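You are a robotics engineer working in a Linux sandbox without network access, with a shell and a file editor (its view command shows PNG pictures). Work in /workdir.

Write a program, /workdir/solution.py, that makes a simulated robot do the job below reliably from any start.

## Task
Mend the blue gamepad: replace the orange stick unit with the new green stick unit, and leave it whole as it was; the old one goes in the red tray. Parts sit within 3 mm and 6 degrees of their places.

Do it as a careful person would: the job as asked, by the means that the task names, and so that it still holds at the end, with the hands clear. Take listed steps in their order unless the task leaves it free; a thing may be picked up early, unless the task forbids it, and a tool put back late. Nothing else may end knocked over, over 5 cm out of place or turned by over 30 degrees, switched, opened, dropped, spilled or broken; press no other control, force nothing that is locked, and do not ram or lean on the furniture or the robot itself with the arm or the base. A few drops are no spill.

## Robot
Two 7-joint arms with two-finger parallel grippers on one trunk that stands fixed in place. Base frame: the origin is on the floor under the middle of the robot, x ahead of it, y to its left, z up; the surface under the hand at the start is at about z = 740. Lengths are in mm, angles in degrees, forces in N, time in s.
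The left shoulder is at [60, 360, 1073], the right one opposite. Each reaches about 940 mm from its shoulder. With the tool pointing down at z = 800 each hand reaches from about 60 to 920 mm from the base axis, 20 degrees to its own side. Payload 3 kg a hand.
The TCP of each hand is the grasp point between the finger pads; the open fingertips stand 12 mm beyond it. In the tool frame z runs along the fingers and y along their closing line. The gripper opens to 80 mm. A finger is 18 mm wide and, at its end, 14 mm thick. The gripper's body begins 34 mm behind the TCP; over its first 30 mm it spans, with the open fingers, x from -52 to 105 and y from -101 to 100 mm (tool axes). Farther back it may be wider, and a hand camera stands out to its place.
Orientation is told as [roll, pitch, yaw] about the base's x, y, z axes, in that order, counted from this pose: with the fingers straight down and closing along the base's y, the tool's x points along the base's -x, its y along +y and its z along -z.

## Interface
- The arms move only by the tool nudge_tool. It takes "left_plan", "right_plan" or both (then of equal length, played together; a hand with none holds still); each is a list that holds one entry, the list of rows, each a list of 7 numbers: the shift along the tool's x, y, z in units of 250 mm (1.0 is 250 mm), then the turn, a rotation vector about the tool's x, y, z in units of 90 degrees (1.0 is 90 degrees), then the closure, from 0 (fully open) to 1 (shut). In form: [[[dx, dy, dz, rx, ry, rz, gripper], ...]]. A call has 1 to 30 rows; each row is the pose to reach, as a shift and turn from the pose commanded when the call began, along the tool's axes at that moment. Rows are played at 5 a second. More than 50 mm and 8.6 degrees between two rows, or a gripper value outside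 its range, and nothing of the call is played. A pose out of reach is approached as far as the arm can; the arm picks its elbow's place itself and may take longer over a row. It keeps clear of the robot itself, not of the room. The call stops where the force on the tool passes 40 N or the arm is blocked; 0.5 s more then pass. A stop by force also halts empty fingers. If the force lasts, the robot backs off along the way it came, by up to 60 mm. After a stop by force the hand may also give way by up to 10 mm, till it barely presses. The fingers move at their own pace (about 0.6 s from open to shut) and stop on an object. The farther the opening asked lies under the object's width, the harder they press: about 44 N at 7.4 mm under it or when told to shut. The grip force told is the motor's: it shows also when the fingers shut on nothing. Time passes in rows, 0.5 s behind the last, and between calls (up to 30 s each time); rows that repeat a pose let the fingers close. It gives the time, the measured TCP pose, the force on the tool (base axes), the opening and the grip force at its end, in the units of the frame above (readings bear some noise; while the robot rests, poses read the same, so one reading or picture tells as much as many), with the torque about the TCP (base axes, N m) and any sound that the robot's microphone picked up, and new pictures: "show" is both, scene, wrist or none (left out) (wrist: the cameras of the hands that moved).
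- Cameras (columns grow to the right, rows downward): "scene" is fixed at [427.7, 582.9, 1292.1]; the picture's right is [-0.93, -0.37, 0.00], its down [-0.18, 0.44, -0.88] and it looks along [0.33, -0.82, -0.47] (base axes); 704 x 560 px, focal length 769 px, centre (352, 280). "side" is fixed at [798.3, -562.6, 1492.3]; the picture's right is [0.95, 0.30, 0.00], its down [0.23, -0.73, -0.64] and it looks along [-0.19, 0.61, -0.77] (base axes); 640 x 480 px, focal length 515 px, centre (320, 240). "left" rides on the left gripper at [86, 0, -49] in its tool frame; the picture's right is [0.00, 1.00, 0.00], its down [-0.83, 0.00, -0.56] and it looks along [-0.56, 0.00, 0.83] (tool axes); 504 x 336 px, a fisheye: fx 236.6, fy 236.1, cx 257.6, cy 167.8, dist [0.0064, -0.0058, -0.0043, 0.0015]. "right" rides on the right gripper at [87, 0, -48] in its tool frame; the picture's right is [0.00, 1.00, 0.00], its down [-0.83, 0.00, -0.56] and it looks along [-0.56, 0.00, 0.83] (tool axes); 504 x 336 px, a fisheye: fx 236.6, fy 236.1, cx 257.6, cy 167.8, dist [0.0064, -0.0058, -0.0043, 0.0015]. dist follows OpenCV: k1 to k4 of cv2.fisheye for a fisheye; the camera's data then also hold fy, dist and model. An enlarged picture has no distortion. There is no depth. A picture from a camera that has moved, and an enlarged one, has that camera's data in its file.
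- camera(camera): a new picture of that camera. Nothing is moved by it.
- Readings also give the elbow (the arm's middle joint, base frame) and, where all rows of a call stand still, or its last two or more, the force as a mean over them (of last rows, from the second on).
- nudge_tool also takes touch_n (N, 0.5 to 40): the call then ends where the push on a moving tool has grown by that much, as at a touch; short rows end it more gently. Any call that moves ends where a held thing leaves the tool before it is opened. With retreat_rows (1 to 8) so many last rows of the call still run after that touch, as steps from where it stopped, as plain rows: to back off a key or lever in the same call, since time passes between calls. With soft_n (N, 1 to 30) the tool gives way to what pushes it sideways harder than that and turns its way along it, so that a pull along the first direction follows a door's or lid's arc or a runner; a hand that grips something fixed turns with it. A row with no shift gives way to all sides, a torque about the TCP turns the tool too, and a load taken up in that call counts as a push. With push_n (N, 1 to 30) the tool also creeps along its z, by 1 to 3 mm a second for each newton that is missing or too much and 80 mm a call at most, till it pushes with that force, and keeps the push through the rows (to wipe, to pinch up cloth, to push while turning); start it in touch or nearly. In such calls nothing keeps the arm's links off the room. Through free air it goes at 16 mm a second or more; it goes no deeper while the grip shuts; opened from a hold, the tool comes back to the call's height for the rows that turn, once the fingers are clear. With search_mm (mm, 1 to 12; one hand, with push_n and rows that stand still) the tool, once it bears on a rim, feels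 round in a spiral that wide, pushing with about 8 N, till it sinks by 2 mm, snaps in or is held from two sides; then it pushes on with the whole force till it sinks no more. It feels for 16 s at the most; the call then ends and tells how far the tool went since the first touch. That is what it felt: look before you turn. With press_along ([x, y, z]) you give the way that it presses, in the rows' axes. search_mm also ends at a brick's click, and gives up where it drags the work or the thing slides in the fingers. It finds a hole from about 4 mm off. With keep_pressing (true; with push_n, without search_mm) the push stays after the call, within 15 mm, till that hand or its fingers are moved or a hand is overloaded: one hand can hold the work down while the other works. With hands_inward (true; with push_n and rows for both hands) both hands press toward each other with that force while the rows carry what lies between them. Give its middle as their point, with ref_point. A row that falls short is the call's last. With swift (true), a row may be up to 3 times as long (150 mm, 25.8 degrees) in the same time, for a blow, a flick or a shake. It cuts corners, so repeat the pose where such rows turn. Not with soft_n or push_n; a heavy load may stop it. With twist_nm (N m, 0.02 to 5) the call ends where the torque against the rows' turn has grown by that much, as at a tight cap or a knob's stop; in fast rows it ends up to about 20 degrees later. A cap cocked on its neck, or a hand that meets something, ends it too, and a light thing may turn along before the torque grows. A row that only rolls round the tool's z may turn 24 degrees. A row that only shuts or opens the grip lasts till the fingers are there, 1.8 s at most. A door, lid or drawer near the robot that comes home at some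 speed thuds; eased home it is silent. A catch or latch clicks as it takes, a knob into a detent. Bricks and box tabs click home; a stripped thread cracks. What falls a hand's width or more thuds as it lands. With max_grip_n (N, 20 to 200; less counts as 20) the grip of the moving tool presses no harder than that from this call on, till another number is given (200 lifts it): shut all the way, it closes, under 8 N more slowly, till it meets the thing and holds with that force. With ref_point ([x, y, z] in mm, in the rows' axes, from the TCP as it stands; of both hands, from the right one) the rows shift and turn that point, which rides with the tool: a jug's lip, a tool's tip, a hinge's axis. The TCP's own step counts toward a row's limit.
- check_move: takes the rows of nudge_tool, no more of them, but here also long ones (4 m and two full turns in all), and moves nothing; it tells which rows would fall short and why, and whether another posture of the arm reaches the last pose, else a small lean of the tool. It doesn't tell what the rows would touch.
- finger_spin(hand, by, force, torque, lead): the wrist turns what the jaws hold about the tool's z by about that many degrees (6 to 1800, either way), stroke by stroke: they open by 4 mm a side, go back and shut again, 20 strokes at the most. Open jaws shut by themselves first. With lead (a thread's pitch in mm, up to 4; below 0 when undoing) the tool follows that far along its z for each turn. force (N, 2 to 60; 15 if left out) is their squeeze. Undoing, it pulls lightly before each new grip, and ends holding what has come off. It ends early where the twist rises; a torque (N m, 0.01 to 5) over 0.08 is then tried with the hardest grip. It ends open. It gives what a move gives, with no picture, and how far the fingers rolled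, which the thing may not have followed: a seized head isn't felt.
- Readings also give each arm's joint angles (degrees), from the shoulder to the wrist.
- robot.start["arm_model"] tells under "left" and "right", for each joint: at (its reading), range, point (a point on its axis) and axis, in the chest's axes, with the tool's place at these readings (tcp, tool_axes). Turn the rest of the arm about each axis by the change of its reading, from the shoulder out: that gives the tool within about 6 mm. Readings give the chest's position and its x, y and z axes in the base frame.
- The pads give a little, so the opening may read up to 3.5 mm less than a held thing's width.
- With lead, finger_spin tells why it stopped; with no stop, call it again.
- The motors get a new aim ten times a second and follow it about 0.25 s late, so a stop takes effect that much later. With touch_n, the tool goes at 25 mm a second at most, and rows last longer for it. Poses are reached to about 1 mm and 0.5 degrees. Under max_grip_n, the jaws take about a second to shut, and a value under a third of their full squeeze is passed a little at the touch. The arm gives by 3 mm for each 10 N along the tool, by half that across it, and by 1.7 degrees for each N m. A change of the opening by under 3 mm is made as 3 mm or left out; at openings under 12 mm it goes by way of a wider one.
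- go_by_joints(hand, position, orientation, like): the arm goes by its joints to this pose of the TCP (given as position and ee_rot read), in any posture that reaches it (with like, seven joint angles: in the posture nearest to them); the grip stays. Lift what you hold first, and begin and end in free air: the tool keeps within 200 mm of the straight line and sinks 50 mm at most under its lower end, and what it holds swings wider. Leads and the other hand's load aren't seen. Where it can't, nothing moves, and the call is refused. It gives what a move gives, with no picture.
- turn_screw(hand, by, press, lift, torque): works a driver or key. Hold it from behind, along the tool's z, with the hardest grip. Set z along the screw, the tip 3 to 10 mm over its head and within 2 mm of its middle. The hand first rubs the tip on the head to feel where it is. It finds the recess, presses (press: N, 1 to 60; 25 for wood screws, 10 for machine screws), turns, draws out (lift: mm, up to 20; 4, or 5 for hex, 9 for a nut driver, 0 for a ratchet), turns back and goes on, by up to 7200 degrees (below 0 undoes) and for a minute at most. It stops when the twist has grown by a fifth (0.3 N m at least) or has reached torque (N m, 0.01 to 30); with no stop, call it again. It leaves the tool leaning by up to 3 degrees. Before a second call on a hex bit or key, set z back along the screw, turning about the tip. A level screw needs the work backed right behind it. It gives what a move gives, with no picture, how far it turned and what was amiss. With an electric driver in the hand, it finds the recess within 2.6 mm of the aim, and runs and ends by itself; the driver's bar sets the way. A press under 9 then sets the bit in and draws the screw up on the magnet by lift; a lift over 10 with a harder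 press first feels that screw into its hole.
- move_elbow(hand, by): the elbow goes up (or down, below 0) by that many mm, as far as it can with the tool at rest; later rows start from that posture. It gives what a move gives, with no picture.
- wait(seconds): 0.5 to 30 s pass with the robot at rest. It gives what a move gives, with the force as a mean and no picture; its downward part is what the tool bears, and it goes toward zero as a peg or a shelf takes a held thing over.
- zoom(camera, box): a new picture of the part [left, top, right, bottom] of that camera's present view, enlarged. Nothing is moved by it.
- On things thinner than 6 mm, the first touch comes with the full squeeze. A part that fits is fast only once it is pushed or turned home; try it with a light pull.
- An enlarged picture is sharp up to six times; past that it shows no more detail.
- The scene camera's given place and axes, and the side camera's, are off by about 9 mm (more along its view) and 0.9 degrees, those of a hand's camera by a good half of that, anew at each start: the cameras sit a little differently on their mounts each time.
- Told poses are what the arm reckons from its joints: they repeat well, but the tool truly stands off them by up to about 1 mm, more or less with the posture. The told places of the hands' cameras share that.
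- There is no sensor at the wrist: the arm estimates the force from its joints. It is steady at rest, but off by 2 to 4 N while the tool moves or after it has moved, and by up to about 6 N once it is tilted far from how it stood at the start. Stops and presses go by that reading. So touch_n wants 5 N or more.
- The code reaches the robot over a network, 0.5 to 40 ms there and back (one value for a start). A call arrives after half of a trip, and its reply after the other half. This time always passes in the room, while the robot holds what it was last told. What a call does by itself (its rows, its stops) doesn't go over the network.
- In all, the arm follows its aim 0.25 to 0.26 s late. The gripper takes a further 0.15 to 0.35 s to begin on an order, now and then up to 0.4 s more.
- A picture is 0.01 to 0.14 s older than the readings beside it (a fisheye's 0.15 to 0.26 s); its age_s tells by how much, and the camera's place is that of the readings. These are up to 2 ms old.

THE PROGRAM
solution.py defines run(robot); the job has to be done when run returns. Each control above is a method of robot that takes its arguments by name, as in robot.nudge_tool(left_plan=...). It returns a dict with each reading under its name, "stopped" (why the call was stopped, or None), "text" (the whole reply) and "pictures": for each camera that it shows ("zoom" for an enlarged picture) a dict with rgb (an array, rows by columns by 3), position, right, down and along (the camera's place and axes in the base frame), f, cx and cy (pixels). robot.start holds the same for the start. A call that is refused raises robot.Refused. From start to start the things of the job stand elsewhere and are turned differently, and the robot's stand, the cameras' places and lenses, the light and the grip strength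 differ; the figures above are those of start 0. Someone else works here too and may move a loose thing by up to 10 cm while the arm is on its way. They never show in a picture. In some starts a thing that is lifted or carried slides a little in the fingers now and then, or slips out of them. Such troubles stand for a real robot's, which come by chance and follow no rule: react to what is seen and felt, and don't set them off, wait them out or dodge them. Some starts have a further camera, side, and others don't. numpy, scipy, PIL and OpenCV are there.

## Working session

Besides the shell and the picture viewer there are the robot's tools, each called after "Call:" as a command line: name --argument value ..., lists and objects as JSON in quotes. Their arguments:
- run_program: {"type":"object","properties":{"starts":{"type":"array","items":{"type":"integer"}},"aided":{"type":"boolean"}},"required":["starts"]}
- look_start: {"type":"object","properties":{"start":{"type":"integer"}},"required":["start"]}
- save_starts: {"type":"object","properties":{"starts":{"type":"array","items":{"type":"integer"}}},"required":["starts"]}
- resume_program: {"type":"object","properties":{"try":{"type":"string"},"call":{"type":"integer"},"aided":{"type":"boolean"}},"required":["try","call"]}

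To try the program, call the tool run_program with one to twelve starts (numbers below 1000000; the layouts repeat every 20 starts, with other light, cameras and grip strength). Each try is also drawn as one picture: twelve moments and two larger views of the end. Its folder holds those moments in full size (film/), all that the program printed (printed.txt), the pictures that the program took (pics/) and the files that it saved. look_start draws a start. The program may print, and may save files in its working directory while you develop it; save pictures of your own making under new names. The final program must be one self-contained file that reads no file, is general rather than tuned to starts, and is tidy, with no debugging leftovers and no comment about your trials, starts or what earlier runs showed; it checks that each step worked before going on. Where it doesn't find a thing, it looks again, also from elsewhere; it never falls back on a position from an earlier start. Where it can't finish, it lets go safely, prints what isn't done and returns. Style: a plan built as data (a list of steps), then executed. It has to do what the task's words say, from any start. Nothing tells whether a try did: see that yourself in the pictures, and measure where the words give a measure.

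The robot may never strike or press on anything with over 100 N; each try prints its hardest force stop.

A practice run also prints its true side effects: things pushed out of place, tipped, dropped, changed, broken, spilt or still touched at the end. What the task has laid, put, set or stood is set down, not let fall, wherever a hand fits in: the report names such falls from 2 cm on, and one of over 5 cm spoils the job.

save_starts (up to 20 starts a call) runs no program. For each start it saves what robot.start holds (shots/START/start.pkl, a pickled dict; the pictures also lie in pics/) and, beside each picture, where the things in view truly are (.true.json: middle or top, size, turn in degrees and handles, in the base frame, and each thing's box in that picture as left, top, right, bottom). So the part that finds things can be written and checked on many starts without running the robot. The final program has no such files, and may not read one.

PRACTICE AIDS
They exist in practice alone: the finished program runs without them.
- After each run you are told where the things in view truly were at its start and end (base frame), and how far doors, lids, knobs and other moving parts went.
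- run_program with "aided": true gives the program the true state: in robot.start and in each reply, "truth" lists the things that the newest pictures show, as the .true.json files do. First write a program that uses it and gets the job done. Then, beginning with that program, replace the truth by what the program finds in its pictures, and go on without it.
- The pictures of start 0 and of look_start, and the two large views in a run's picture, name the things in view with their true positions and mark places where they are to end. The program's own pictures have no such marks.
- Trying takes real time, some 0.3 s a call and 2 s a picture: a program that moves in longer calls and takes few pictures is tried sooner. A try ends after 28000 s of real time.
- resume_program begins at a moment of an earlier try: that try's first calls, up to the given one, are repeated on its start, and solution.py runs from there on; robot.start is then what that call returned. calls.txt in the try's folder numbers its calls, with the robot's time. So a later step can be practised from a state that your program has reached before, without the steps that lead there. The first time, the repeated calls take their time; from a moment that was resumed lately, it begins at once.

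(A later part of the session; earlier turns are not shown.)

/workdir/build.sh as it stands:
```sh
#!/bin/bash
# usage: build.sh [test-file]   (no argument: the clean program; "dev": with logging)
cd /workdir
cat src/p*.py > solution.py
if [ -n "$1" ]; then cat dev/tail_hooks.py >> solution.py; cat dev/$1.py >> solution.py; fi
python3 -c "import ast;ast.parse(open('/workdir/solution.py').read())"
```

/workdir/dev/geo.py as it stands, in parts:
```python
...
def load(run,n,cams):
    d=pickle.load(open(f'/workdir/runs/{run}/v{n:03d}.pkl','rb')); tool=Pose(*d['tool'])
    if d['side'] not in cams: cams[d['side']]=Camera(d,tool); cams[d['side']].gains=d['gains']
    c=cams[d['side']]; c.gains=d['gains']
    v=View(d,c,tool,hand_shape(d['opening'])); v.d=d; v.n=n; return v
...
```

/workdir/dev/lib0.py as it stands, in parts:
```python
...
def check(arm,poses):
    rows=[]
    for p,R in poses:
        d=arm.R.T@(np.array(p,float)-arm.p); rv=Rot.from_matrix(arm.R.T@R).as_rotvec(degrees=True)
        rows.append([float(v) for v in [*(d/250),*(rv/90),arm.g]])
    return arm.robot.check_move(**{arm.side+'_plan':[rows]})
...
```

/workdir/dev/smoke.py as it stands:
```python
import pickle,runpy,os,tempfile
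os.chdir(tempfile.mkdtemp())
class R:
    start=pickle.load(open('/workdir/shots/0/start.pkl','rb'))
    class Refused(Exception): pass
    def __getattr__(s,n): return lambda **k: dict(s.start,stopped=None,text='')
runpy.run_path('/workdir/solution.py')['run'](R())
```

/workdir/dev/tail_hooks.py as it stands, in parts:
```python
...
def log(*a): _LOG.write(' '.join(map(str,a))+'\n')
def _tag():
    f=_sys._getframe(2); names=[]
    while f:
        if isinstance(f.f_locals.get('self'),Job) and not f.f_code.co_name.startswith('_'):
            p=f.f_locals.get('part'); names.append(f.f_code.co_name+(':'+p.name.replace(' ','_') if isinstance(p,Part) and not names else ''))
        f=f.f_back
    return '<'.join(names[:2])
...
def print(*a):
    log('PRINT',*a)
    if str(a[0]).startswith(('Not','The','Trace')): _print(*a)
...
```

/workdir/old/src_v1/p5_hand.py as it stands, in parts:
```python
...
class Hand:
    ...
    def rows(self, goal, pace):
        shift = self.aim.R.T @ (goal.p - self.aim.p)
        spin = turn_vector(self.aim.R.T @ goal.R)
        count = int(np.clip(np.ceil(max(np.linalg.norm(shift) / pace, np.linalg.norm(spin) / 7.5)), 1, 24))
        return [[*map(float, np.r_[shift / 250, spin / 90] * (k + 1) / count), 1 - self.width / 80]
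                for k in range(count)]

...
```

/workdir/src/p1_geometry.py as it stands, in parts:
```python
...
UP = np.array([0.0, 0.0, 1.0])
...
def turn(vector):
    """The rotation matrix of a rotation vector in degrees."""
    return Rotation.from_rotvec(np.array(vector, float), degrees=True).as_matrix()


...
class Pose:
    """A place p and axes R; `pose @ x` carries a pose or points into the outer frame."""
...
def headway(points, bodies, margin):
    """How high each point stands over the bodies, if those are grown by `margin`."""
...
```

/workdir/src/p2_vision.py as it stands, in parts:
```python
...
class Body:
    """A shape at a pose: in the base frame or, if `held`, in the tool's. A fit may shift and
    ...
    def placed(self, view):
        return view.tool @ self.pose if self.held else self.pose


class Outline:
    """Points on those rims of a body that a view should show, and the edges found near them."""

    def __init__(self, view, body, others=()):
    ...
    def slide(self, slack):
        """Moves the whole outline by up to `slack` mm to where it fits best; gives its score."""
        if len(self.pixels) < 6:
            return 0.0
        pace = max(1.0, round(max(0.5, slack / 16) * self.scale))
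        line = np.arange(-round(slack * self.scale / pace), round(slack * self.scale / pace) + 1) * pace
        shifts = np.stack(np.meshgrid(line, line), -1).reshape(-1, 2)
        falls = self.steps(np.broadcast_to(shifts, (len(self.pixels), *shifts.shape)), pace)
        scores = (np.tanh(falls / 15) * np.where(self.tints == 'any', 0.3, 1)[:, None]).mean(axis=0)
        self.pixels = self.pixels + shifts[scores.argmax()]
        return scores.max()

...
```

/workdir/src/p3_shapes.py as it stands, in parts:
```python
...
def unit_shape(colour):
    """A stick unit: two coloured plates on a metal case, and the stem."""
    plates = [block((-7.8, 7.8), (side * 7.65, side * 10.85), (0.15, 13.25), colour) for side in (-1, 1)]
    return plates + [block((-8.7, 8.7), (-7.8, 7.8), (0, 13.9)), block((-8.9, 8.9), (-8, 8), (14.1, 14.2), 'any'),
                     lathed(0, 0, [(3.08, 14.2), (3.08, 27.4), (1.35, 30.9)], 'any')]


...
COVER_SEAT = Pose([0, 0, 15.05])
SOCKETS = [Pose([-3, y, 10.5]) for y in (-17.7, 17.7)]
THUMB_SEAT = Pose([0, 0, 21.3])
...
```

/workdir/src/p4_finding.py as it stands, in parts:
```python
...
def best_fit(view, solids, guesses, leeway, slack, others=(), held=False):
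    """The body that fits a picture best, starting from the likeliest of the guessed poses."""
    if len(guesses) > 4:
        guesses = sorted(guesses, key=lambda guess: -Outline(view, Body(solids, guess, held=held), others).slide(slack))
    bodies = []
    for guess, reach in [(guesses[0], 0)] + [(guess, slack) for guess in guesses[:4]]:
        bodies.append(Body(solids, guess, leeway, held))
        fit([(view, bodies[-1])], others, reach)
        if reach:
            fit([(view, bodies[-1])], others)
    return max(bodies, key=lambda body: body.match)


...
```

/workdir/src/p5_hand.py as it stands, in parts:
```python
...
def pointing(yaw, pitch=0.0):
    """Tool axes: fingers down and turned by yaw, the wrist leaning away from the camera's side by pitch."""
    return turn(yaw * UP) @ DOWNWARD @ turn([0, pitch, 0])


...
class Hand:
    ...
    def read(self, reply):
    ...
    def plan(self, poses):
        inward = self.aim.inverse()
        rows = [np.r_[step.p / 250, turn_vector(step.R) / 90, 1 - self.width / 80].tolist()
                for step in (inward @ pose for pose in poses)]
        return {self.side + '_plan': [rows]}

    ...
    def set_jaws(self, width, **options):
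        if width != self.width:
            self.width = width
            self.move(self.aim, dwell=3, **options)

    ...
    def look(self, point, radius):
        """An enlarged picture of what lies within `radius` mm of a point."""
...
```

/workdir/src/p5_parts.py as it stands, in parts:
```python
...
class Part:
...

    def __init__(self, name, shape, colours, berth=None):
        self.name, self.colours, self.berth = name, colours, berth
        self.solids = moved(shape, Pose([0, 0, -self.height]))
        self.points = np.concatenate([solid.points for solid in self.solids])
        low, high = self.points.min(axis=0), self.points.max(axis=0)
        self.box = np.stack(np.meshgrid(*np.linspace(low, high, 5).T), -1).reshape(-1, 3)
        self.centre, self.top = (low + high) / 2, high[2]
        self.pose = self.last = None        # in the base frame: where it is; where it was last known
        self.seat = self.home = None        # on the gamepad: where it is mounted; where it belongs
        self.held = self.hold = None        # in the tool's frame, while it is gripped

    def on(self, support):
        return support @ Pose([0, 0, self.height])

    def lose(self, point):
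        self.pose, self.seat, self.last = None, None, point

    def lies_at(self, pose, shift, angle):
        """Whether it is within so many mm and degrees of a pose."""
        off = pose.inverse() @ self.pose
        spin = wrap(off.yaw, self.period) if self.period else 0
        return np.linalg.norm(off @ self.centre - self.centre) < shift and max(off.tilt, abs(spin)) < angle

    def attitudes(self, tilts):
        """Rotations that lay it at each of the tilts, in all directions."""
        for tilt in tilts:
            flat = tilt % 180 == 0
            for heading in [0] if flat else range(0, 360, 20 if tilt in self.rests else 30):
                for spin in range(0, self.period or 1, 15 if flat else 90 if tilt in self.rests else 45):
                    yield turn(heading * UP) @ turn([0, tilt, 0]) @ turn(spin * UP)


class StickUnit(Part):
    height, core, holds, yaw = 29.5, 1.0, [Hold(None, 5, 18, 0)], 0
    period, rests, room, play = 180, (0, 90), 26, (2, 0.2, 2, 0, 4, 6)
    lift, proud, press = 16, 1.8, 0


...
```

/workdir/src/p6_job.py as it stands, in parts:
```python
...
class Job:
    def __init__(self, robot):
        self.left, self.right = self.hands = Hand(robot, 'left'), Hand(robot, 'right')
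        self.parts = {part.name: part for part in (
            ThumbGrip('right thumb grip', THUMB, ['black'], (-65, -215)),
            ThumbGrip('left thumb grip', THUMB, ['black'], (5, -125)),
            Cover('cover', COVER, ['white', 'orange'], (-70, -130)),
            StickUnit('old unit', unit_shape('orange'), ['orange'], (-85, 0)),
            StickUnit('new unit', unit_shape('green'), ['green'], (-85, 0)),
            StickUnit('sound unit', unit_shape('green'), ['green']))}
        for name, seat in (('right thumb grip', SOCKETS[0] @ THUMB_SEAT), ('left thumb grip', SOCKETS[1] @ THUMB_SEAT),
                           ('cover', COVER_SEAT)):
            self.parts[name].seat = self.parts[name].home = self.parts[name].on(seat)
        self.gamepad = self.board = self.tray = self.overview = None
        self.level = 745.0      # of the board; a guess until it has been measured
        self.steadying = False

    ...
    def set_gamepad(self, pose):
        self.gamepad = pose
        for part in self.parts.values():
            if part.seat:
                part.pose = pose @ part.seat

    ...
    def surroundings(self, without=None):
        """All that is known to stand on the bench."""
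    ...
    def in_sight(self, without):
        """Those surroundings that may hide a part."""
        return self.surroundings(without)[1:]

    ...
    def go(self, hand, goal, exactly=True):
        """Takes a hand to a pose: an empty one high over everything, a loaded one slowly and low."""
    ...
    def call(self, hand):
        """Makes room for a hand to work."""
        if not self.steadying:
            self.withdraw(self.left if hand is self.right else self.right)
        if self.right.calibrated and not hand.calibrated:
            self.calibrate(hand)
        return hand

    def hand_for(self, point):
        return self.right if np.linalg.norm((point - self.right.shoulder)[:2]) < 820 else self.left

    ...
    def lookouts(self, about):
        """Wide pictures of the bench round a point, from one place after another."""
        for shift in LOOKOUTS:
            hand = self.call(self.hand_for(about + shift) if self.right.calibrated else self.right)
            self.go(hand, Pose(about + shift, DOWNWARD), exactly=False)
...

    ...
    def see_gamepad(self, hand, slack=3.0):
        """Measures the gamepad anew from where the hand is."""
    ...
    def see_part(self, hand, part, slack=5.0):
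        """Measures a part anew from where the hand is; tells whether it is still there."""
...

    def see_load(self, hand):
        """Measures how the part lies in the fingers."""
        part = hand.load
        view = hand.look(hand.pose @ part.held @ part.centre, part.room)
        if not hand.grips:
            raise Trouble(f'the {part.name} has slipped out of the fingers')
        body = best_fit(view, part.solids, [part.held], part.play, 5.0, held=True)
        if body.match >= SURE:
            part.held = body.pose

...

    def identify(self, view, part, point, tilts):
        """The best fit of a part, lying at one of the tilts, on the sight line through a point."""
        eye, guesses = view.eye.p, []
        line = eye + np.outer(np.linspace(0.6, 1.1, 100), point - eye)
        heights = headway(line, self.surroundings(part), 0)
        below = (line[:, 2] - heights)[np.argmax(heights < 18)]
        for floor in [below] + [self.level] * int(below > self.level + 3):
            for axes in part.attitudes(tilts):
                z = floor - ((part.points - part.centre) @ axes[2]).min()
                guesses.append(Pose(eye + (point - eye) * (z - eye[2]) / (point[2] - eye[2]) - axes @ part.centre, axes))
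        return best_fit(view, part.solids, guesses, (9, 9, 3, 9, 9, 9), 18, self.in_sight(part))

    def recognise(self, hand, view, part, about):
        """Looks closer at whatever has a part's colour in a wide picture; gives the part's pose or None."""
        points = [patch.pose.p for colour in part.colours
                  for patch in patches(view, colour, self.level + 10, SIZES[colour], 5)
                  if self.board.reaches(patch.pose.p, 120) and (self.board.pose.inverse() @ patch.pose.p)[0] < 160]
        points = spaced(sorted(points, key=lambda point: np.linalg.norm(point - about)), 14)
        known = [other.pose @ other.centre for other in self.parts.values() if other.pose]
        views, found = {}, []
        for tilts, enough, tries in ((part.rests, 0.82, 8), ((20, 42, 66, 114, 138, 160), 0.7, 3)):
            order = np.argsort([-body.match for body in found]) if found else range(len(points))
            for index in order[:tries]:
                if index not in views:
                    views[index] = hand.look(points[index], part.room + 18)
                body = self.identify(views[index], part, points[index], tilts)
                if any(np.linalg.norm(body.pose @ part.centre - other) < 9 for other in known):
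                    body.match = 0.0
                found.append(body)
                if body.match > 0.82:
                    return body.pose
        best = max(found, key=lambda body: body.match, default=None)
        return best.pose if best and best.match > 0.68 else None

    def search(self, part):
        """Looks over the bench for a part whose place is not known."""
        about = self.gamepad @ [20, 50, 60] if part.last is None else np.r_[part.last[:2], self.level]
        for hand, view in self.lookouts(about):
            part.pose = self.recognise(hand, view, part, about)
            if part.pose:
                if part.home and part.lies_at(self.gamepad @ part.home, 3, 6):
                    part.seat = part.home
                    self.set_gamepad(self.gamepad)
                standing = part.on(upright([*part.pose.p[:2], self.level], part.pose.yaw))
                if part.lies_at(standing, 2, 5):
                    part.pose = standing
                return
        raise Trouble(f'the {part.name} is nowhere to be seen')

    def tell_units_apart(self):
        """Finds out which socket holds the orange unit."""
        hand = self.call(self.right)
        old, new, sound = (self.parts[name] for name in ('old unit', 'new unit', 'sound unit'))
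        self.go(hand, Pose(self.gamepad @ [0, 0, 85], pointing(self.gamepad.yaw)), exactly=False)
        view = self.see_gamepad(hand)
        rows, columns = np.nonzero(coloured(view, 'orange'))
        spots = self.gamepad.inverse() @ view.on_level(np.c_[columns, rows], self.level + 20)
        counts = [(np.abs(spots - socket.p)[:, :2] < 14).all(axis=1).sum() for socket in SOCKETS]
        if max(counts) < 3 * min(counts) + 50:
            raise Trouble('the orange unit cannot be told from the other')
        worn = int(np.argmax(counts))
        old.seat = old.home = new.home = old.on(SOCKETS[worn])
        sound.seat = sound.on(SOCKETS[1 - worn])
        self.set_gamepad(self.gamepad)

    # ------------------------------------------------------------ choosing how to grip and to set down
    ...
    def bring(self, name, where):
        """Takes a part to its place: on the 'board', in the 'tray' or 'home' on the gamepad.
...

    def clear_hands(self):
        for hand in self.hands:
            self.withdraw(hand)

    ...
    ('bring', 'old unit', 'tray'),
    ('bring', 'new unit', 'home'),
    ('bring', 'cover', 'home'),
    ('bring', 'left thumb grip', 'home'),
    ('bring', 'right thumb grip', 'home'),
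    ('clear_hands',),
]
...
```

```bash
cd /workdir; sed -n '/===== cover board/,/view 26/p' runs/025_start22/log.txt | cut -c1-210 | tail -22; python3 - <<'E'
import sys; sys.path.insert(0,'dev')
import pickle
for n in (23,24,25,26):
    d=pickle.load(open(f'runs/025_start22/v{n:03d}.pkl','rb'))
    print(n,d['tag'],[(t['name'][:12],t['centre'],t.get('tilt')) for t in d['truth'] if 'green' in t['name']])
E
```

```text
#109 t131 r 17 [679.1 100.1 804.5] y90p-15 err [-0.7  0.5  0.3] 0.2 F [-3 -1 -1] o 36.0 g 0.1  
#110 t133 r 1 [678.9 100.3 804.6] y90p-15 err [-0.7  0.   0.6] 0.2 F [-3  0 -1] o 58.0 g 0.1  
  view 23 right see_gamepad<line_up
     fit 0.90/589 [679.4 100.  747.1] y0.0 t0.0
#114 t135 r 1 [679.4 100.  799.6] y90p-15 err [-0.3 -0.3  0.1] 0.1 F [-2  0 -1] o 58.0 g 0.1  
#115 t136 r 3 [679.4 100.  787.2] y90p-15 err [ 0.1  0.2 -0.2] 0.1 F [ 1 -2  0] o 58.0 g 0.0 touch_n=8 
#116 t138 r 1 [679.4 100.  787.1] y90p-15 err [-0.1  0.1  0.4] 0.1 F [-1 -3 -1] o 43.4 g 30.0 max_grip_n=45 
#117 t140 r 5 [679.4 100.1 799.2] y90p-15 err [-0.2 -0.4  0.2] 0.1 F [ 0  0 -2] o 43.4 g 30.1  ['heard: pop']
#118 t141 r 3 [679.3  99.9 823.3] y90p-15 err [ 0.3 -0.2  0.3] 0.1 F [-1  1 -3] o 43.4 g 29.7  
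#119 t142 l 4 [664.7 154.1 813.3] y90p61 err [ -3.1   0.1 -11. ] 0.7 F [ 2 -2 -1] o 0.0 g 23.5  
#120 t144 l 3 [661.6 214.2 902.3] y90p60 err [ 0.   0.3 -0.1] 0.0 F [ 2 -2  0] o 0.0 g 23.1  
#121 t148 l 16 [ 480.  430. 1000.] y0p0 err [-0.4 -0.7 -0.9] 0.2 F [ 0 -1  0] o 0.0 g 22.7  
  view 24 right see_load:cover<take
     fit 0.92/299 [680.1  99.8 821.8] y-0.0 t0.3 held [ 0.4 -0.1  1.3][12. 12. 90.] stick[680,100,806]y-90t0 0.1s
#126 t151 r 9 [609.3 -30.8 784.1] y90p-15 err [ 0.   0.4 -0.8] 0.2 F [-1  0  0] o 43.4 g 29.7  
  view 25 right see_load:cover<put
     fit 0.91/299 [609.5 -30.5 781.9] y-0.2 t0.3 held [ 0.3 -0.1  1.3][12. 12. 90.] stick[609,-30,767]y-90t0 0.1s
#130 t154 r 1 [609.3 -30.9 781.1] y90p-15 err [0.  0.4 0. ] 0.3 F [-1  0  0] o 43.4 g 29.9  
#131 t155 r 3 [609.3 -30.9 770.6] y90p-15 err [0.3 0.7 1.8] 0.3 F [ 0  1 -1] o 43.4 g 29.9 touch_n=7 ['stopped in row 4 (right hand): touch']
#132 t157 r 1 [609.6 -30.2 772.4] y90p-15 err [0. 0. 0.] 0.0 F [ 0  1 -2] o 58.3 g 0.0  
#133 t158 r 2 [609.6 -30.2 789.2] y90p-15 err [-0.2 -0.3  0. ] 0.0 F [-1  1 -2] o 58.3 g 0.1  
  view 26 right see_part:cover<release
23 see_gamepad<line_up [('green stick ', [593.0, 99.0, 761.0], 0), ('green stick ', [676.0, 82.0, 772.0], 0)]
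24 see_load:cover<take [('green stick ', [593.0, 99.0, 761.0], 0), ('green stick ', [676.0, 82.0, 772.0], 0)]
25 see_load:cover<put [('green stick ', [593.0, 99.0, 761.0], 0), ('green stick ', [660.0, 81.0, 770.0], 90)]
26 see_part:cover<release [('green stick ', [593.0, 99.0, 761.0], 0), ('green stick ', [660.0, 81.0, 770.0], 90)]
```

```bash
cd /workdir; python3 - <<'E'
import re
p='src/p6_job.py'; s=open(p).read()
s=s.replace("""            StickUnit('sound unit', unit_shape('green'), ['green']))}
        for name, seat in (('right thumb grip', SOCKETS[0] @ THUMB_SEAT), ('left thumb grip', SOCKETS[1] @ THUMB_SEAT),
                           ('cover', COVER_SEAT)):
""","""            StickUnit('sound unit', unit_shape('green'), ['green'], (-90, 50)))}
        for name, seat in (('right thumb grip', SOCKETS[0] @ THUMB_SEAT), ('left thumb grip', SOCKETS[1] @ THUMB_SEAT),
                           ('cover', COVER_SEAT), ('sound unit', SOCKETS[0]), ('old unit', SOCKETS[1])):
""")
s=s.replace("""        view = self.see_gamepad(hand)
        rows, columns""","""        view = hand.look(self.gamepad @ [0, 0, 20], 50)
        rows, columns""")
s=s.replace("""        sound.seat = sound.on(SOCKETS[1 - worn])
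        self.set_gamepad(self.gamepad)
""","""        sound.seat = sound.home = sound.on(SOCKETS[1 - worn])
        self.see_gamepad(hand)
""")
s=s.replace("""        return best_fit(view, part.solids, guesses, (9, 9, 3, 9, 9, 9), 18, self.in_sight(part))
""","""        return best_fit(view, part.solids, guesses, (9, 9, 3, 9, 9, 9), 18, self.in_sight(part))
""")
s=s.replace("""        for hand, view in self.lookouts(about):
            part.pose = self.recognise(hand, view, part, about)
            if part.pose:
                if part.home and part.lies_at(self.gamepad @ part.home, 3, 6):
                    part.seat = part.home
                    self.set_gamepad(self.gamepad)
""","""        if part.home and np.linalg.norm((about - self.gamepad @ part.home.p)[:2]) < 10 and self.see_home(part):
            return
        for hand, view in self.lookouts(about):
            part.pose = self.recognise(hand, view, part, about)
            if part.pose:
""")
s=s.replace("""    def see_load(self, hand):""","""    def see_from_above(self, part):
        hand = self.call(self.hand_for(part.pose.p))
        self.go(hand, Pose(part.pose.p + 35 * UP, pointing(self.gamepad.yaw + part.yaw)), exactly=False)
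        hand.set_jaws(max(hand.width, 36))
        return self.see_part(hand, part)

    def see_home(self, part):
        \"\"\"Tells whether a part sits in its place on the gamepad.\"\"\"
        part.pose = home = self.gamepad @ part.home
        if self.see_from_above(part) and part.lies_at(home, 2.2, 5):
            part.seat = part.home
        else:
            part.lose(home.p)
        return bool(part.seat)

    def see_load(self, hand):""")
s=s.replace("""    def clear_hands(self):""","""    def check(self, name, where):
        \"\"\"Looks whether a part is still in its place, and brings it back if it is not.\"\"\"
        part = self.parts[name]
        if where == 'tray' and part.pose and not self.see_from_above(part):
            part.lose(part.pose.p)
        if where == 'tray' or not (part.seat and self.see_home(part)):
            self.bring(name, where)

    def clear_hands(self):""")
s=s.replace("""    ('bring', 'new unit', 'home'),
""","""    ('bring', 'new unit', 'home'),
    ('check', 'sound unit', 'home'),
""")
s=s.replace("""    ('clear_hands',),""","""    ('check', 'left thumb grip', 'home'),
    ('check', 'old unit', 'tray'),
    ('clear_hands',),""")
open(p,'w').write(s)
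p='src/p4_finding.py'; s=open(p).read()
s=s.replace("return max(bodies, key=lambda body: body.match)","return max(bodies, key=lambda body: (body.match - 0.4) * np.sqrt(body.seen))")
open(p,'w').write(s)
p='src/p5_parts.py'; s=open(p).read()
s=s.replace("colours, berth=None)","colours, berth)")
open(p,'w').write(s)
E
./build.sh none; python3 dev/smoke.py
```

```text
Not done: bring new unit board; bring right thumb grip board; bring left thumb grip board; bring cover board; tell_units_apart; bring old unit tray; bring new unit home; check sound unit home; bring cover home; bring left thumb grip home; bring right thumb grip home; check left thumb grip home; check old unit tray; clear_hands
```

Call:
run_program --starts '[22,9,10]' --aided true

```text
start 22: the program ran to its end; ended at 351 s after 316 calls; force stops 0; side effects: none; picture: runs/026_start22/film.png
truly, at the start (base frame, mm): green stick unit middle [759.0, 45.0, 761.0], turned -22.0 degrees; black thumb grip middle [676.0, 118.0, 787.0], turned -90.0 degrees; black thumb grip middle [676.0, 83.0, 787.0], turned -90.0 degrees; stick cover middle [679.0, 100.0, 771.0], turned -90.0 degrees; mend tray top [760.0, -95.0, 750.0], turned -90.0 degrees; red tray middle [760.0, -95.0, 757.0], turned -90.0 degrees; blue gamepad middle [671.0, 100.0, 760.0], turned -90.0 degrees; brown work board middle [700.0, 100.0, 762.0], turned -90.0 degrees; blue jack plug middle [788.0, -326.0, 746.0], turned -90.0 degrees; yellow jack plug middle [816.0, -344.0, 746.0], turned -90.0 degrees; blue patch lead middle [653.0, -428.0, 742.0]; yellow patch lead middle [679.0, -428.0, 742.0]; white patch lead middle [704.0, -428.0, 742.0]; red patch lead middle [731.0, -428.0, 742.0]; white jack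 plug middle [844.0, -362.0, 746.0], turned -90.0 degrees
truly, at the end (base frame, mm): green stick unit middle [676.0, 116.0, 772.0], turned -90.0 degrees; black thumb grip middle [676.0, 116.0, 787.0], turned -90.0 degrees; black thumb grip middle [675.0, 81.0, 787.0], turned -90.0 degrees; stick cover middle [678.0, 99.0, 771.0], turned -90.0 degrees; orange stick unit middle [757.0, -95.0, 765.0], turned -90.0 degrees; mend tray top [760.0, -95.0, 750.0], turned -90.0 degrees; blue patch lead middle [653.0, -428.0, 742.0]; yellow patch lead middle [679.0, -428.0, 742.0]; white patch lead middle [704.0, -428.0, 742.0]; red patch lead middle [731.0, -428.0, 742.0]; yellow cloth middle [649.0, 652.0, 763.0], its own corners [[647.0, 658.0, 741.0], [619.0, 557.0, 741.0], [631.0, 627.0, 800.0], [670.0, 770.0, 741.0]], 22% lying open; green patch lead middle [758.0, -428.0, 742.0]; blue jack plug middle [788.0, -530.0, 746.0], turned -90.0 degrees; blue jack plug middle [788.0, -326.0, 746.0], turned -90.0 degrees; yellow jack plug middle [816.0, -512.0, 746.0], turned -90.0 degrees; yellow jack plug middle [816.0, -344.0, 746.0], turned -90.0 degrees
The gamepad is mended.

start 9: the program ran to its end; ended at 372 s after 362 calls; force stops 0; side effects: none; picture: runs/026_start9/film.png
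truly, at the start (base frame, mm): green stick unit middle [739.0, 257.0, 761.0], turned -125.0 degrees; black thumb grip middle [726.0, 68.0, 787.0], turned -90.0 degrees; black thumb grip middle [726.0, 33.0, 787.0], turned -90.0 degrees; stick cover middle [729.0, 50.0, 771.0], turned -90.0 degrees; mend tray top [810.0, -145.0, 750.0], turned -90.0 degrees; red tray middle [810.0, -145.0, 757.0], turned -90.0 degrees; blue gamepad middle [722.0, 50.0, 760.0], turned -90.0 degrees; brown work board middle [750.0, 50.0, 762.0], turned -90.0 degrees; blue jack plug middle [838.0, -376.0, 746.0], turned -90.0 degrees; blue patch lead middle [704.0, -478.0, 742.0]; yellow patch lead middle [729.0, -478.0, 742.0]
truly, at the end (base frame, mm): green stick unit middle [726.0, 66.0, 772.0], turned -90.0 degrees; black thumb grip middle [726.0, 66.0, 787.0], turned -86.0 degrees; black thumb grip middle [726.0, 31.0, 787.0], turned -90.0 degrees; stick cover middle [729.0, 49.0, 771.0], turned -90.0 degrees; orange stick unit middle [807.0, -145.0, 765.0], turned -92.0 degrees; mend tray top [810.0, -145.0, 750.0], turned -90.0 degrees; blue patch lead middle [704.0, -478.0, 742.0]; yellow patch lead middle [729.0, -478.0, 742.0]; yellow cloth middle [699.0, 602.0, 763.0], its own corners [[697.0, 608.0, 741.0], [669.0, 507.0, 741.0], [681.0, 577.0, 800.0], [720.0, 720.0, 741.0]], 22% lying open; white patch lead middle [754.0, -478.0, 742.0]; red patch lead middle [781.0, -478.0, 742.0]; green patch lead middle [808.0, -478.0, 742.0]; blue jack plug middle [838.0, -376.0, 746.0], turned -90.0 degrees
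The gamepad is mended.

start 10: the program ran to its end; ended at 432 s after 357 calls; force stops 0; side effects: none; picture: runs/026_start10/film.png
truly, at the start (base frame, mm): green stick unit middle [839.0, 188.0, 759.0], turned -17.0 degrees; black thumb grip middle [676.0, 18.0, 787.0], turned -90.0 degrees; black thumb grip middle [676.0, -17.0, 787.0], turned -90.0 degrees; stick cover middle [679.0, 0.0, 771.0], turned -90.0 degrees; mend tray top [760.0, -195.0, 750.0], turned -90.0 degrees; red tray middle [760.0, -195.0, 757.0], turned -90.0 degrees; blue gamepad middle [672.0, 0.0, 760.0], turned -90.0 degrees; brown work board middle [700.0, 0.0, 762.0], turned -90.0 degrees; blue patch lead middle [654.0, -528.0, 742.0]; blue jack plug middle [788.0, -426.0, 746.0], turned -90.0 degrees; yellow patch lead middle [679.0, -528.0, 742.0]; white patch lead middle [704.0, -528.0, 742.0]
truly, at the end (base frame, mm): green stick unit middle [676.0, 17.0, 772.0], turned -90.0 degrees; black thumb grip middle [676.0, 17.0, 787.0], turned -92.0 degrees; black thumb grip middle [676.0, -18.0, 787.0], turned -90.0 degrees; stick cover middle [679.0, 0.0, 771.0], turned -90.0 degrees; orange stick unit middle [757.0, -193.0, 765.0], turned -90.0 degrees; mend tray top [760.0, -195.0, 750.0], turned -90.0 degrees; blue patch lead middle [654.0, -528.0, 742.0]; yellow patch lead middle [679.0, -528.0, 742.0]; white patch lead middle [704.0, -528.0, 742.0]; red patch lead middle [731.0, -528.0, 742.0]; green patch lead middle [758.0, -528.0, 742.0]; blue jack plug middle [788.0, -426.0, 746.0], turned -90.0 degrees; yellow jack plug middle [816.0, -444.0, 746.0], turned -90.0 degrees; red tray middle [760.0, -195.0, 757.0], turned -90.0 degrees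; white jack plug middle [844.0, -462.0, 746.0], turned -90.0 degrees; blue jack plug middle [788.0, -630.0, 746.0], turned -90.0 degrees
The gamepad is mended.
```

```bash
cd /workdir; grep -H "!!!!!\|^PRINT" runs/026*/log.txt | cut -c1-160; mkdir -p old/src_v2; cp src/p*.py old/src_v2/; sed -n '/===== new unit board/,/===== right/p' runs/026_start10/log.txt | cut -c1-190
```

```text
runs/026_start10/log.txt:!!!!! the cover is no longer where it was
runs/026_start10/log.txt:PRINT bring: the cover is no longer where it was
runs/026_start10/log.txt:!!!!! the fingers met something on the way to the cover
runs/026_start10/log.txt:PRINT bring: the fingers met something on the way to the cover
runs/026_start10/log.txt:PRINT The gamepad is mended.
runs/026_start22/log.txt:PRINT The gamepad is mended.
runs/026_start9/log.txt:PRINT The gamepad is mended.
===== new unit board
#22 t33 r 6 [659.3  50.2 986.5] y0p0 err [-0.2 -0.1  0.3] 0.2 F [-1 -2  1] o 36.0 g 0.1  
  view 8 right lookouts<search
  view 9 right recognise:new_unit<search
     fit 0.62/104 [687.3 -46.  782.2] y7.2 t92.0   2.2s
  view 10 right recognise:new_unit<search
     fit 0.90/182 [843.5 187.2 774. ] y74.6 t20.8  green[839,188,759]y-17t23 2.8s
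#30 t45 r 15 [ 480. -430. 1000.] y0p0 err [-0.3  0.3  0.1] 0.1 F [ 0 -1  0] o 36.0 g 0.0  
#31 t49 l 14 [659.3   0.2 886.5] y0p0 err [-0.2  0.2  0.1] 0.1 F [-1  0 -1] o 79.9 g 0.1  
  view 11 left calibrate<call
  view 12 left calibrate<call
#36 t53 l 1 [659.2   0.2 886.5] y0p0 err [ 0.2 -0.1 -0.7] 0.1 F [ 0  1 -1] o 0.0 g 28.8  
  view 13 left calibrate<call
#39 t56 l 1 [659.3   0.2 886.3] y0p0 err [ 0.1 -0.1 -0.5] 0.0 F [ 0  1 -1] o 36.0 g 0.2  
  view 14 left calibrate<call
     fit 0.93/674 [680.   -0.1 747.5] y0.2 t0.0 | 0.98/83  | 0.96/81 
#42 t63 l 9 [843.8 187.2 799.8] y-0p-10 err [0.7 0.1 0.1] 0.2 F [ 1 -1  2] o 36.0 g 0.0  
#43 t65 l 1 [844.  187.2 799.8] y-0p-10 err [ 0.4 -0.  -0. ] 0.2 F [ 1 -1  2] o 18.1 g 0.0  
  view 15 left see_part:new_unit<line_up
     fit 0.83/163 [844.8 188.1 773.9] y72.9 t21.7  green[839,188,759]y-17t23 0.2s
#47 t67 l 1 [845.2 188.1 794.7] y3p-10 err [ 0.2 -0.3 -0.1] 0.2 F [1 1 2] o 18.1 g 0.0  
#48 t68 l 4 [845.2 188.1 774.8] y3p-10 err [ 0.  -0.4  0.1] 0.2 F [ 1 -1 -1] o 18.1 g 0.0 touch_n=8 
#49 t70 l 1 [845.2 188.  774.9] y3p-10 err [ 0.  -0.3  0.1] 0.1 F [ 1 -1 -1] o 4.9 g 36.8 max_grip_n=45 
#50 t72 l 5 [845.2 187.9 786.9] y3p-10 err [ 0.1 -0.3  0.2] 0.1 F [ 1 -1 -1] o 4.9 g 36.6  
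  view 16 left see_load:new_unit<take
     fit 0.82/130 [844.9 187.7 786.1] y72.8 t22.3 held [ 0.6 -0.   0.7][-20.  28. -68.] green[840,188,771]y-18t23 0.1s
#55 t78 l 18 [594.5   0.6 789.1] y-70p-32 err [ 0.5 -0.6  0.8] 0.4 F [ 0 -1 -1] o 4.9 g 37.2  
  view 17 left see_load:new_unit<put
     fit 0.90/131 [594.9   0.6 789.3] y0.7 t1.3 held [ 0.8 -0.   0.3][-20.  29. -68.] green[595,-1,773]y-89t1 0.1s
#59 t80 l 1 [594.8   0.  786. ] y-70p-32 err [ 0.1 -0.2  0.5] 0.3 F [-2  0  0] o 4.9 g 37.1  
#60 t81 l 3 [594.8   0.  775.5] y-70p-32 err [0.6 0.3 3.1] 0.3 F [1 0 1] o 4.9 g 37.3 touch_n=7 ['stopped in row 4 (left hand): touch']
#61 t83 l 1 [595.4   0.3 778.6] y-70p-32 err [0. 0. 0.] 0.0 F [1 0 1] o 17.9 g 0.0  
#62 t84 l 2 [595.4   0.3 801.8] y-70p-32 err [-0.2 -0.2 -0.7] 0.0 F [-1 -1 -1] o 17.9 g 0.1  
  view 18 left see_part:new_unit<release
     fit 0.91/164 [595.3   0.3 777.2] y2.2 t0.0  green[595,0,761]y-89t0 0.2s
===== right thumb grip board
```

View /workdir/runs/026_start10/film.png

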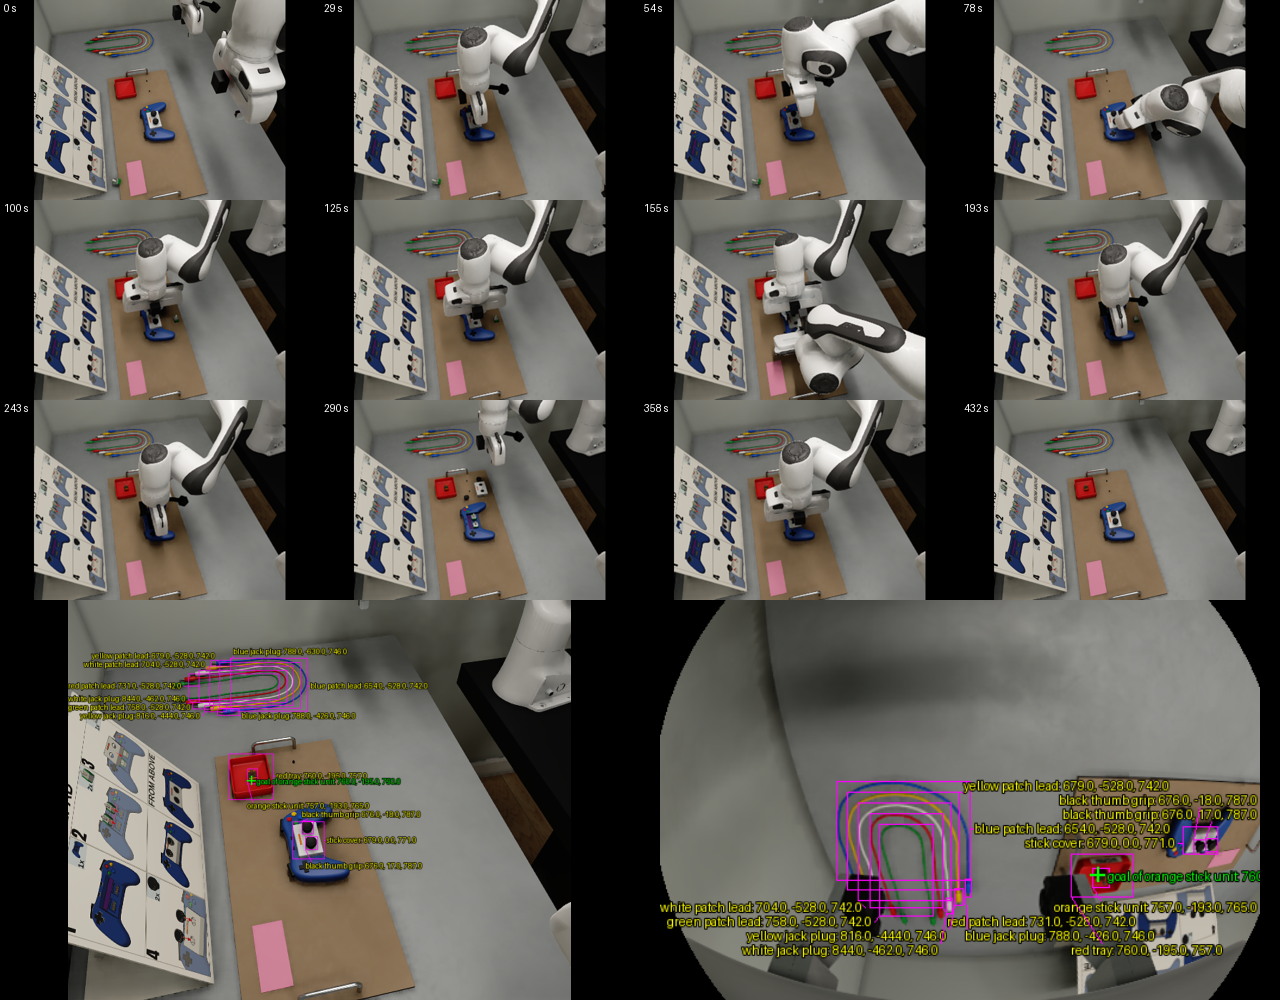

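```bash
cd /workdir; sed -n '/===== cover home/,/===== left/p' runs/026_start10/log.txt | cut -c1-200 | head -50
```

```text
===== cover home
#214 t252 r 14 [ 608.2 -128.9  789.2] y90p0 err [-0.5 -0.2 -0.2] 0.2 F [0 0 1] o 35.7 g 0.0  
#215 t254 r 1 [ 608.  -129.   789.2] y90p0 err [-0.3 -0.  -0.2] 0.2 F [0 0 1] o 57.7 g 0.1  
  view 44 right see_part:cover<line_up
     fit 0.13/382 [ 607.4 -125.   774.6] y0.1 t0.0   0.3s
!!!!! the cover is no longer where it was
PRINT bring: the cover is no longer where it was
#220 t259 r 6 [ 607.9 -129.   829.1] y90p0 err [-0.1 -0.1  0.1] 0.1 F [-1 -1  0] o 57.7 g 0.0  
===== cover home
#221 t263 r 14 [ 568.2 -128.9  926.6] y0p0 err [-0.4  0.3  0.3] 0.2 F [ 0 -1  0] o 57.7 g 0.2  
  view 45 right lookouts<search
  view 46 right recognise:cover<search
     fit 0.99/240 [ 618.8 -157.9  739. ] y17.5 t178.9  stick[618,-158,755]y-91t0 8.7s
#227 t277 r 15 [ 619.1 -157.8  787.5] y90p15 err [ 0.5  0.5 -0.2] 0.2 F [-2  0  1] o 57.7 g 0.0  
  view 47 right see_part:cover<line_up
     fit 1.00/240 [ 618.4 -157.4  740.2] y-160.9 t179.7  stick[618,-158,755]y-91t0 0.3s
#231 t281 r 8 [ 618.4 -157.3  783.5] y90p52 err [-0.4  0.3 -0.6] 0.2 F [-3 -1  0] o 57.7 g 0.0  
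#232 t282 r 4 [ 618.4 -157.3  762.1] y90p52 err [ 0.4  0.1 15.2] 0.2 F [-2  1 -1] o 57.7 g 0.2 touch_n=8 ['stopped in row 3 (right hand): touch']
!!!!! the fingers met something on the way to the cover
PRINT bring: the fingers met something on the way to the cover
#235 t286 r 6 [ 618.8 -157.2  817.3] y90p52 err [-0.4 -0.6  0.2] 0.2 F [-2  0 -3] o 57.7 g 0.2  
===== cover home
#236 t290 r 16 [ 578.4 -157.4  926.6] y0p0 err [-0.   0.3  0.2] 0.1 F [ 0 -1 -1] o 57.7 g 0.0  
  view 48 right lookouts<search
  view 49 right recognise:cover<search
     fit 1.00/412 [ 619.  -157.8  769. ] y-1.0 t0.1  stick[618,-158,755]y-91t0 9.6s
#242 t306 r 14 [ 619.  -157.8  789. ] y89p0 err [-0.2  0.1  0.1] 0.5 F [-1  0  0] o 57.7 g 0.0  
  view 50 right see_part:cover<line_up
     fit 1.00/384 [ 618.  -157.4  770.6] y-1.0 t0.0  stick[618,-158,755]y-91t0 0.2s
#246 t308 r 1 [ 618.  -157.4  784. ] y89p0 err [ 0.2 -0.3  0.2] 0.1 F [-1  0  1] o 57.7 g 0.1  
#247 t309 r 3 [ 618.  -157.4  770.6] y89p0 err [-0.1 -0.3  0.4] 0.1 F [ 0 -1  1] o 57.7 g 0.0 touch_n=8 
#248 t311 r 1 [ 617.9 -157.5  770.7] y89p-0 err [ 0.1 -0.2  0.3] 0.1 F [ 0 -1  1] o 43.3 g 37.3 max_grip_n=45 
#249 t313 r 5 [ 618.  -157.6  782.8] y89p-0 err [-0.1 -0.  -0.3] 0.1 F [ 0 -1 -1] o 43.3 g 37.1  
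  view 51 right see_load:cover<take
     fit 0.99/340 [ 617.9 -157.4  782.8] y-1.1 t0.0 held [-0.2 -0.  -0.2][ 0.  0. 90.] stick[618,-157,767]y-91t0 0.1s
#254 t317 r 13 [678.6  62.7 851.7] y90p-0 err [-0.5 -0.2 -0.1] 0.2 F [ 0 -1  1] o 43.3 g 36.6  
  view 52 right see_gamepad<put
     fit 0.72/548 [679.1  -0.  746.2] y-0.4 t0.0
#258 t321 r 6 [679.1  -0.3 821.1] y90p-0 err [-0.1 -0.2 -0.1] 0.3 F [0 0 1] o 43.3 g 36.9  
  view 53 right see_load:cover<put
     fit 0.98/341 [678.9  -0.3 821.1] y-0.6 t0.3 held [-0.2 -0.  -0.2][-0. -0. 90.] stick[679,0,806]y-91t0 0.2s
#262 t323 r 1 [679.   -0.3 818.1] y90p0 err [-0.3  0.1  0. ] 0.5 F [-1 -1  0] o 43.3 g 37.2  
#263 t326 r 9 [679.   -0.3 783.6] y90p0 err [0.8 0.9 3.5] 0.2 F [ 0 -2  0] o 43.3 g 37.3 touch_n=7 ['stopped in row 10 (right hand): touch']
#264 t327 r 1 [679.8   0.6 787.1] y90p0 err [0.  0.  0.1] 0.0 F [ 0 -2  0] o 58.2 g 0.0  
#265 t328 r 2 [679.8   0.6 803.7] y90p0 err [ 0.1 -0.1 -0.1] 0.0 F [-1  0  0] o 58.2 g 0.0  
  view 54 right see_part:cover<release
     fit 1.00/283 [679.9   0.7 787.1] y-0.4 t0.0  green[677,18,772]y-90t0 green[677,-17,772]y-90t0 stick[680,0,772]y-90t0 0.2s
#268 t332 r 1 [679.8   0.6 803.7] y90p0 err [ 0.1  0.  -0.2] 0.0 F [-1  0  0] o 0.0 g 19.6  
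#269 t332 r 1 [679.1  -0.  803.7] y90p0 err [-0.4 -0.6 -0.2] 0.2 F [0 0 1] o 0.0 g 19.3  
#270 t334 r 5 [679.1  -0.  788.7] y90p0 err [-0.9 -0.6  4.8] 0.1 F [0 0 2] o 0.0 g 19.9 touch_n=6 ['stopped in row 5 (right hand): touch']
```

```bash
cd /workdir; python3 - <<'E'
p='src/p6_job.py'; s=open(p).read()
old=s[s.index("    def identify("):s.index("    def recognise(")]
new='''    def identify(self, view, part, point, tilts):
        """The best fit of a part, lying at one of the tilts, on the sight line through a point."""
        eye, bodies = view.eye.p, []
        line = eye + np.outer(np.linspace(0.6, 1.1, 100), point - eye)
        heights = headway(line, self.surroundings(part), 0)
        below = (line[:, 2] - heights)[np.argmax(heights < 18)]
        for tilt in tilts:
            guesses = []
            for floor in [below] + [self.level] * int(below > self.level + 3):
                for axes in part.attitudes(tilt):
                    z = floor - ((part.points - part.centre) @ axes[2]).min()
                    middle = eye + (point - eye) * (z - eye[2]) / (point[2] - eye[2])
                    guesses.append(Pose(middle - axes @ part.centre, axes))
            bodies.append(best_fit(view, part.solids, guesses, (9, 9, 3, 9, 9, 9), 18, self.in_sight(part)))
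        return max(bodies, key=Body.evidence)

'''
s=s.replace(old,new)
open(p,'w').write(s)
p='src/p5_parts.py'; s=open(p).read()
old=s[s.index("    def attitudes("):s.index("class StickUnit")]
new='''    def attitudes(self, tilt):
        """Rotations that lay it at a tilt, in all directions."""
        flat, resting = tilt % 180 == 0, tilt in self.rests
        for heading in [0] if flat else range(0, 360, 20 if resting else 30):
            for spin in range(0, self.period or 1, 12 if flat else 90 if resting else 45):
                yield turn(heading * UP) @ turn([0, tilt, 0]) @ turn(spin * UP)


'''
s=s.replace(old,new); open(p,'w').write(s)
p='src/p4_finding.py'; s=open(p).read()
s=s.replace("key=lambda body: (body.match - 0.4) * np.sqrt(body.seen))","key=Body.evidence)"); open(p,'w').write(s)
p='src/p2_vision.py'; s=open(p).read()
s=s.replace("""        return view.tool @ self.pose if self.held else self.pose
""","""        return view.tool @ self.pose if self.held else self.pose

    def evidence(self):
        \"\"\"How much speaks for the fitted pose: a long outline on edges says more than a short one.\"\"\"
        return (self.match - 0.4) * np.sqrt(self.seen)
""")
s=s.replace("""        scores = (np.tanh(falls / 15) * np.where(self.tints == 'any', 0.3, 1)[:, None]).mean(axis=0)
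""","""        scores = np.average(np.tanh(falls / 15), axis=0, weights=np.where(self.tints == 'any', 0.3, 1))
""")
open(p,'w').write(s)
E
cat > dev/drops.py <<'E'

import random as _rnd
_DP=dict(p=0.3,done=set(),rng=None,only=None)
_f1=Hand.follow
def _fd(self,way,*a,**k):
    if _DP['rng'] is None: _DP['rng']=_rnd.Random(int(abs(self.robot.start['right_position'][0]*1000))+SEED)
    r=_DP['rng']; part=self.load
    if part and self.grips and len(way)>=3 and not k and self.aim.p[2]>0 and (part.name,_STEP[0]) not in _DP['done'] and _tag().startswith(('go','take')) and (ONLY is None or ONLY in part.name) and r.random()<PROB:
        _DP['done'].add((part.name,_STEP[0]))
        n=r.randrange(1,min(len(way),26)); rows=self.plan(way[:n+1]+[way[n]]); key=self.side+'_plan'
        for row in rows[key][0][max(n-2,0):]: row[6]=max(0,1-(part.hold.width+7)/80)
        self.read(self.robot.nudge_tool(**rows)); self.aim=self.pose
        self.read(self.robot.wait(seconds=0.6))
        self.read(self.robot.nudge_tool(**self.plan([self.aim]*4))); self.aim=self.pose
        log('@@@@@ drop',part.name,'at',self.pose.p.round(0),'open',self.opening)
        self.reply['stopped']='slipped'; return False
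    return _f1(self,way,*a,**k)
Hand.follow=_fd
_STEP=[None]; _b1=Job.bring
def _b2(self,*a): _STEP[0]=a; return _b1(self,*a)
Job.bring=_b2
SEED=1; PROB=0.35; ONLY=None
E
./build.sh drops; python3 dev/smoke.py | cut -c1-80
cat > dev/sumlog.py <<'E'
import sys,glob,re
for d in sorted(glob.glob(f'/workdir/runs/{int(sys.argv[1]):03d}_*')):
    if len(sys.argv)>2 and not any(d.endswith('start'+a) for a in sys.argv[2:]): continue
    print('##',d.split('/')[-1]); step=''; L=open(d+'/log.txt').read().split('\n'); view=''; last=None; cnt=0
    for i,l in enumerate(L):
        if l.startswith('====='): step=l[6:]
        if l.startswith('  view'): view=l.split()[1]
        if l.startswith(('!!!!!','@@@@@','Traceback','PRINT Not','PRINT The')):
            m=f' [{step}] v{view} {l[6:90]}'
            if m!=last: print(m)
            last=m
E
```

```text
Not done: bring new unit board; bring right thumb grip board; bring left thumb g
```

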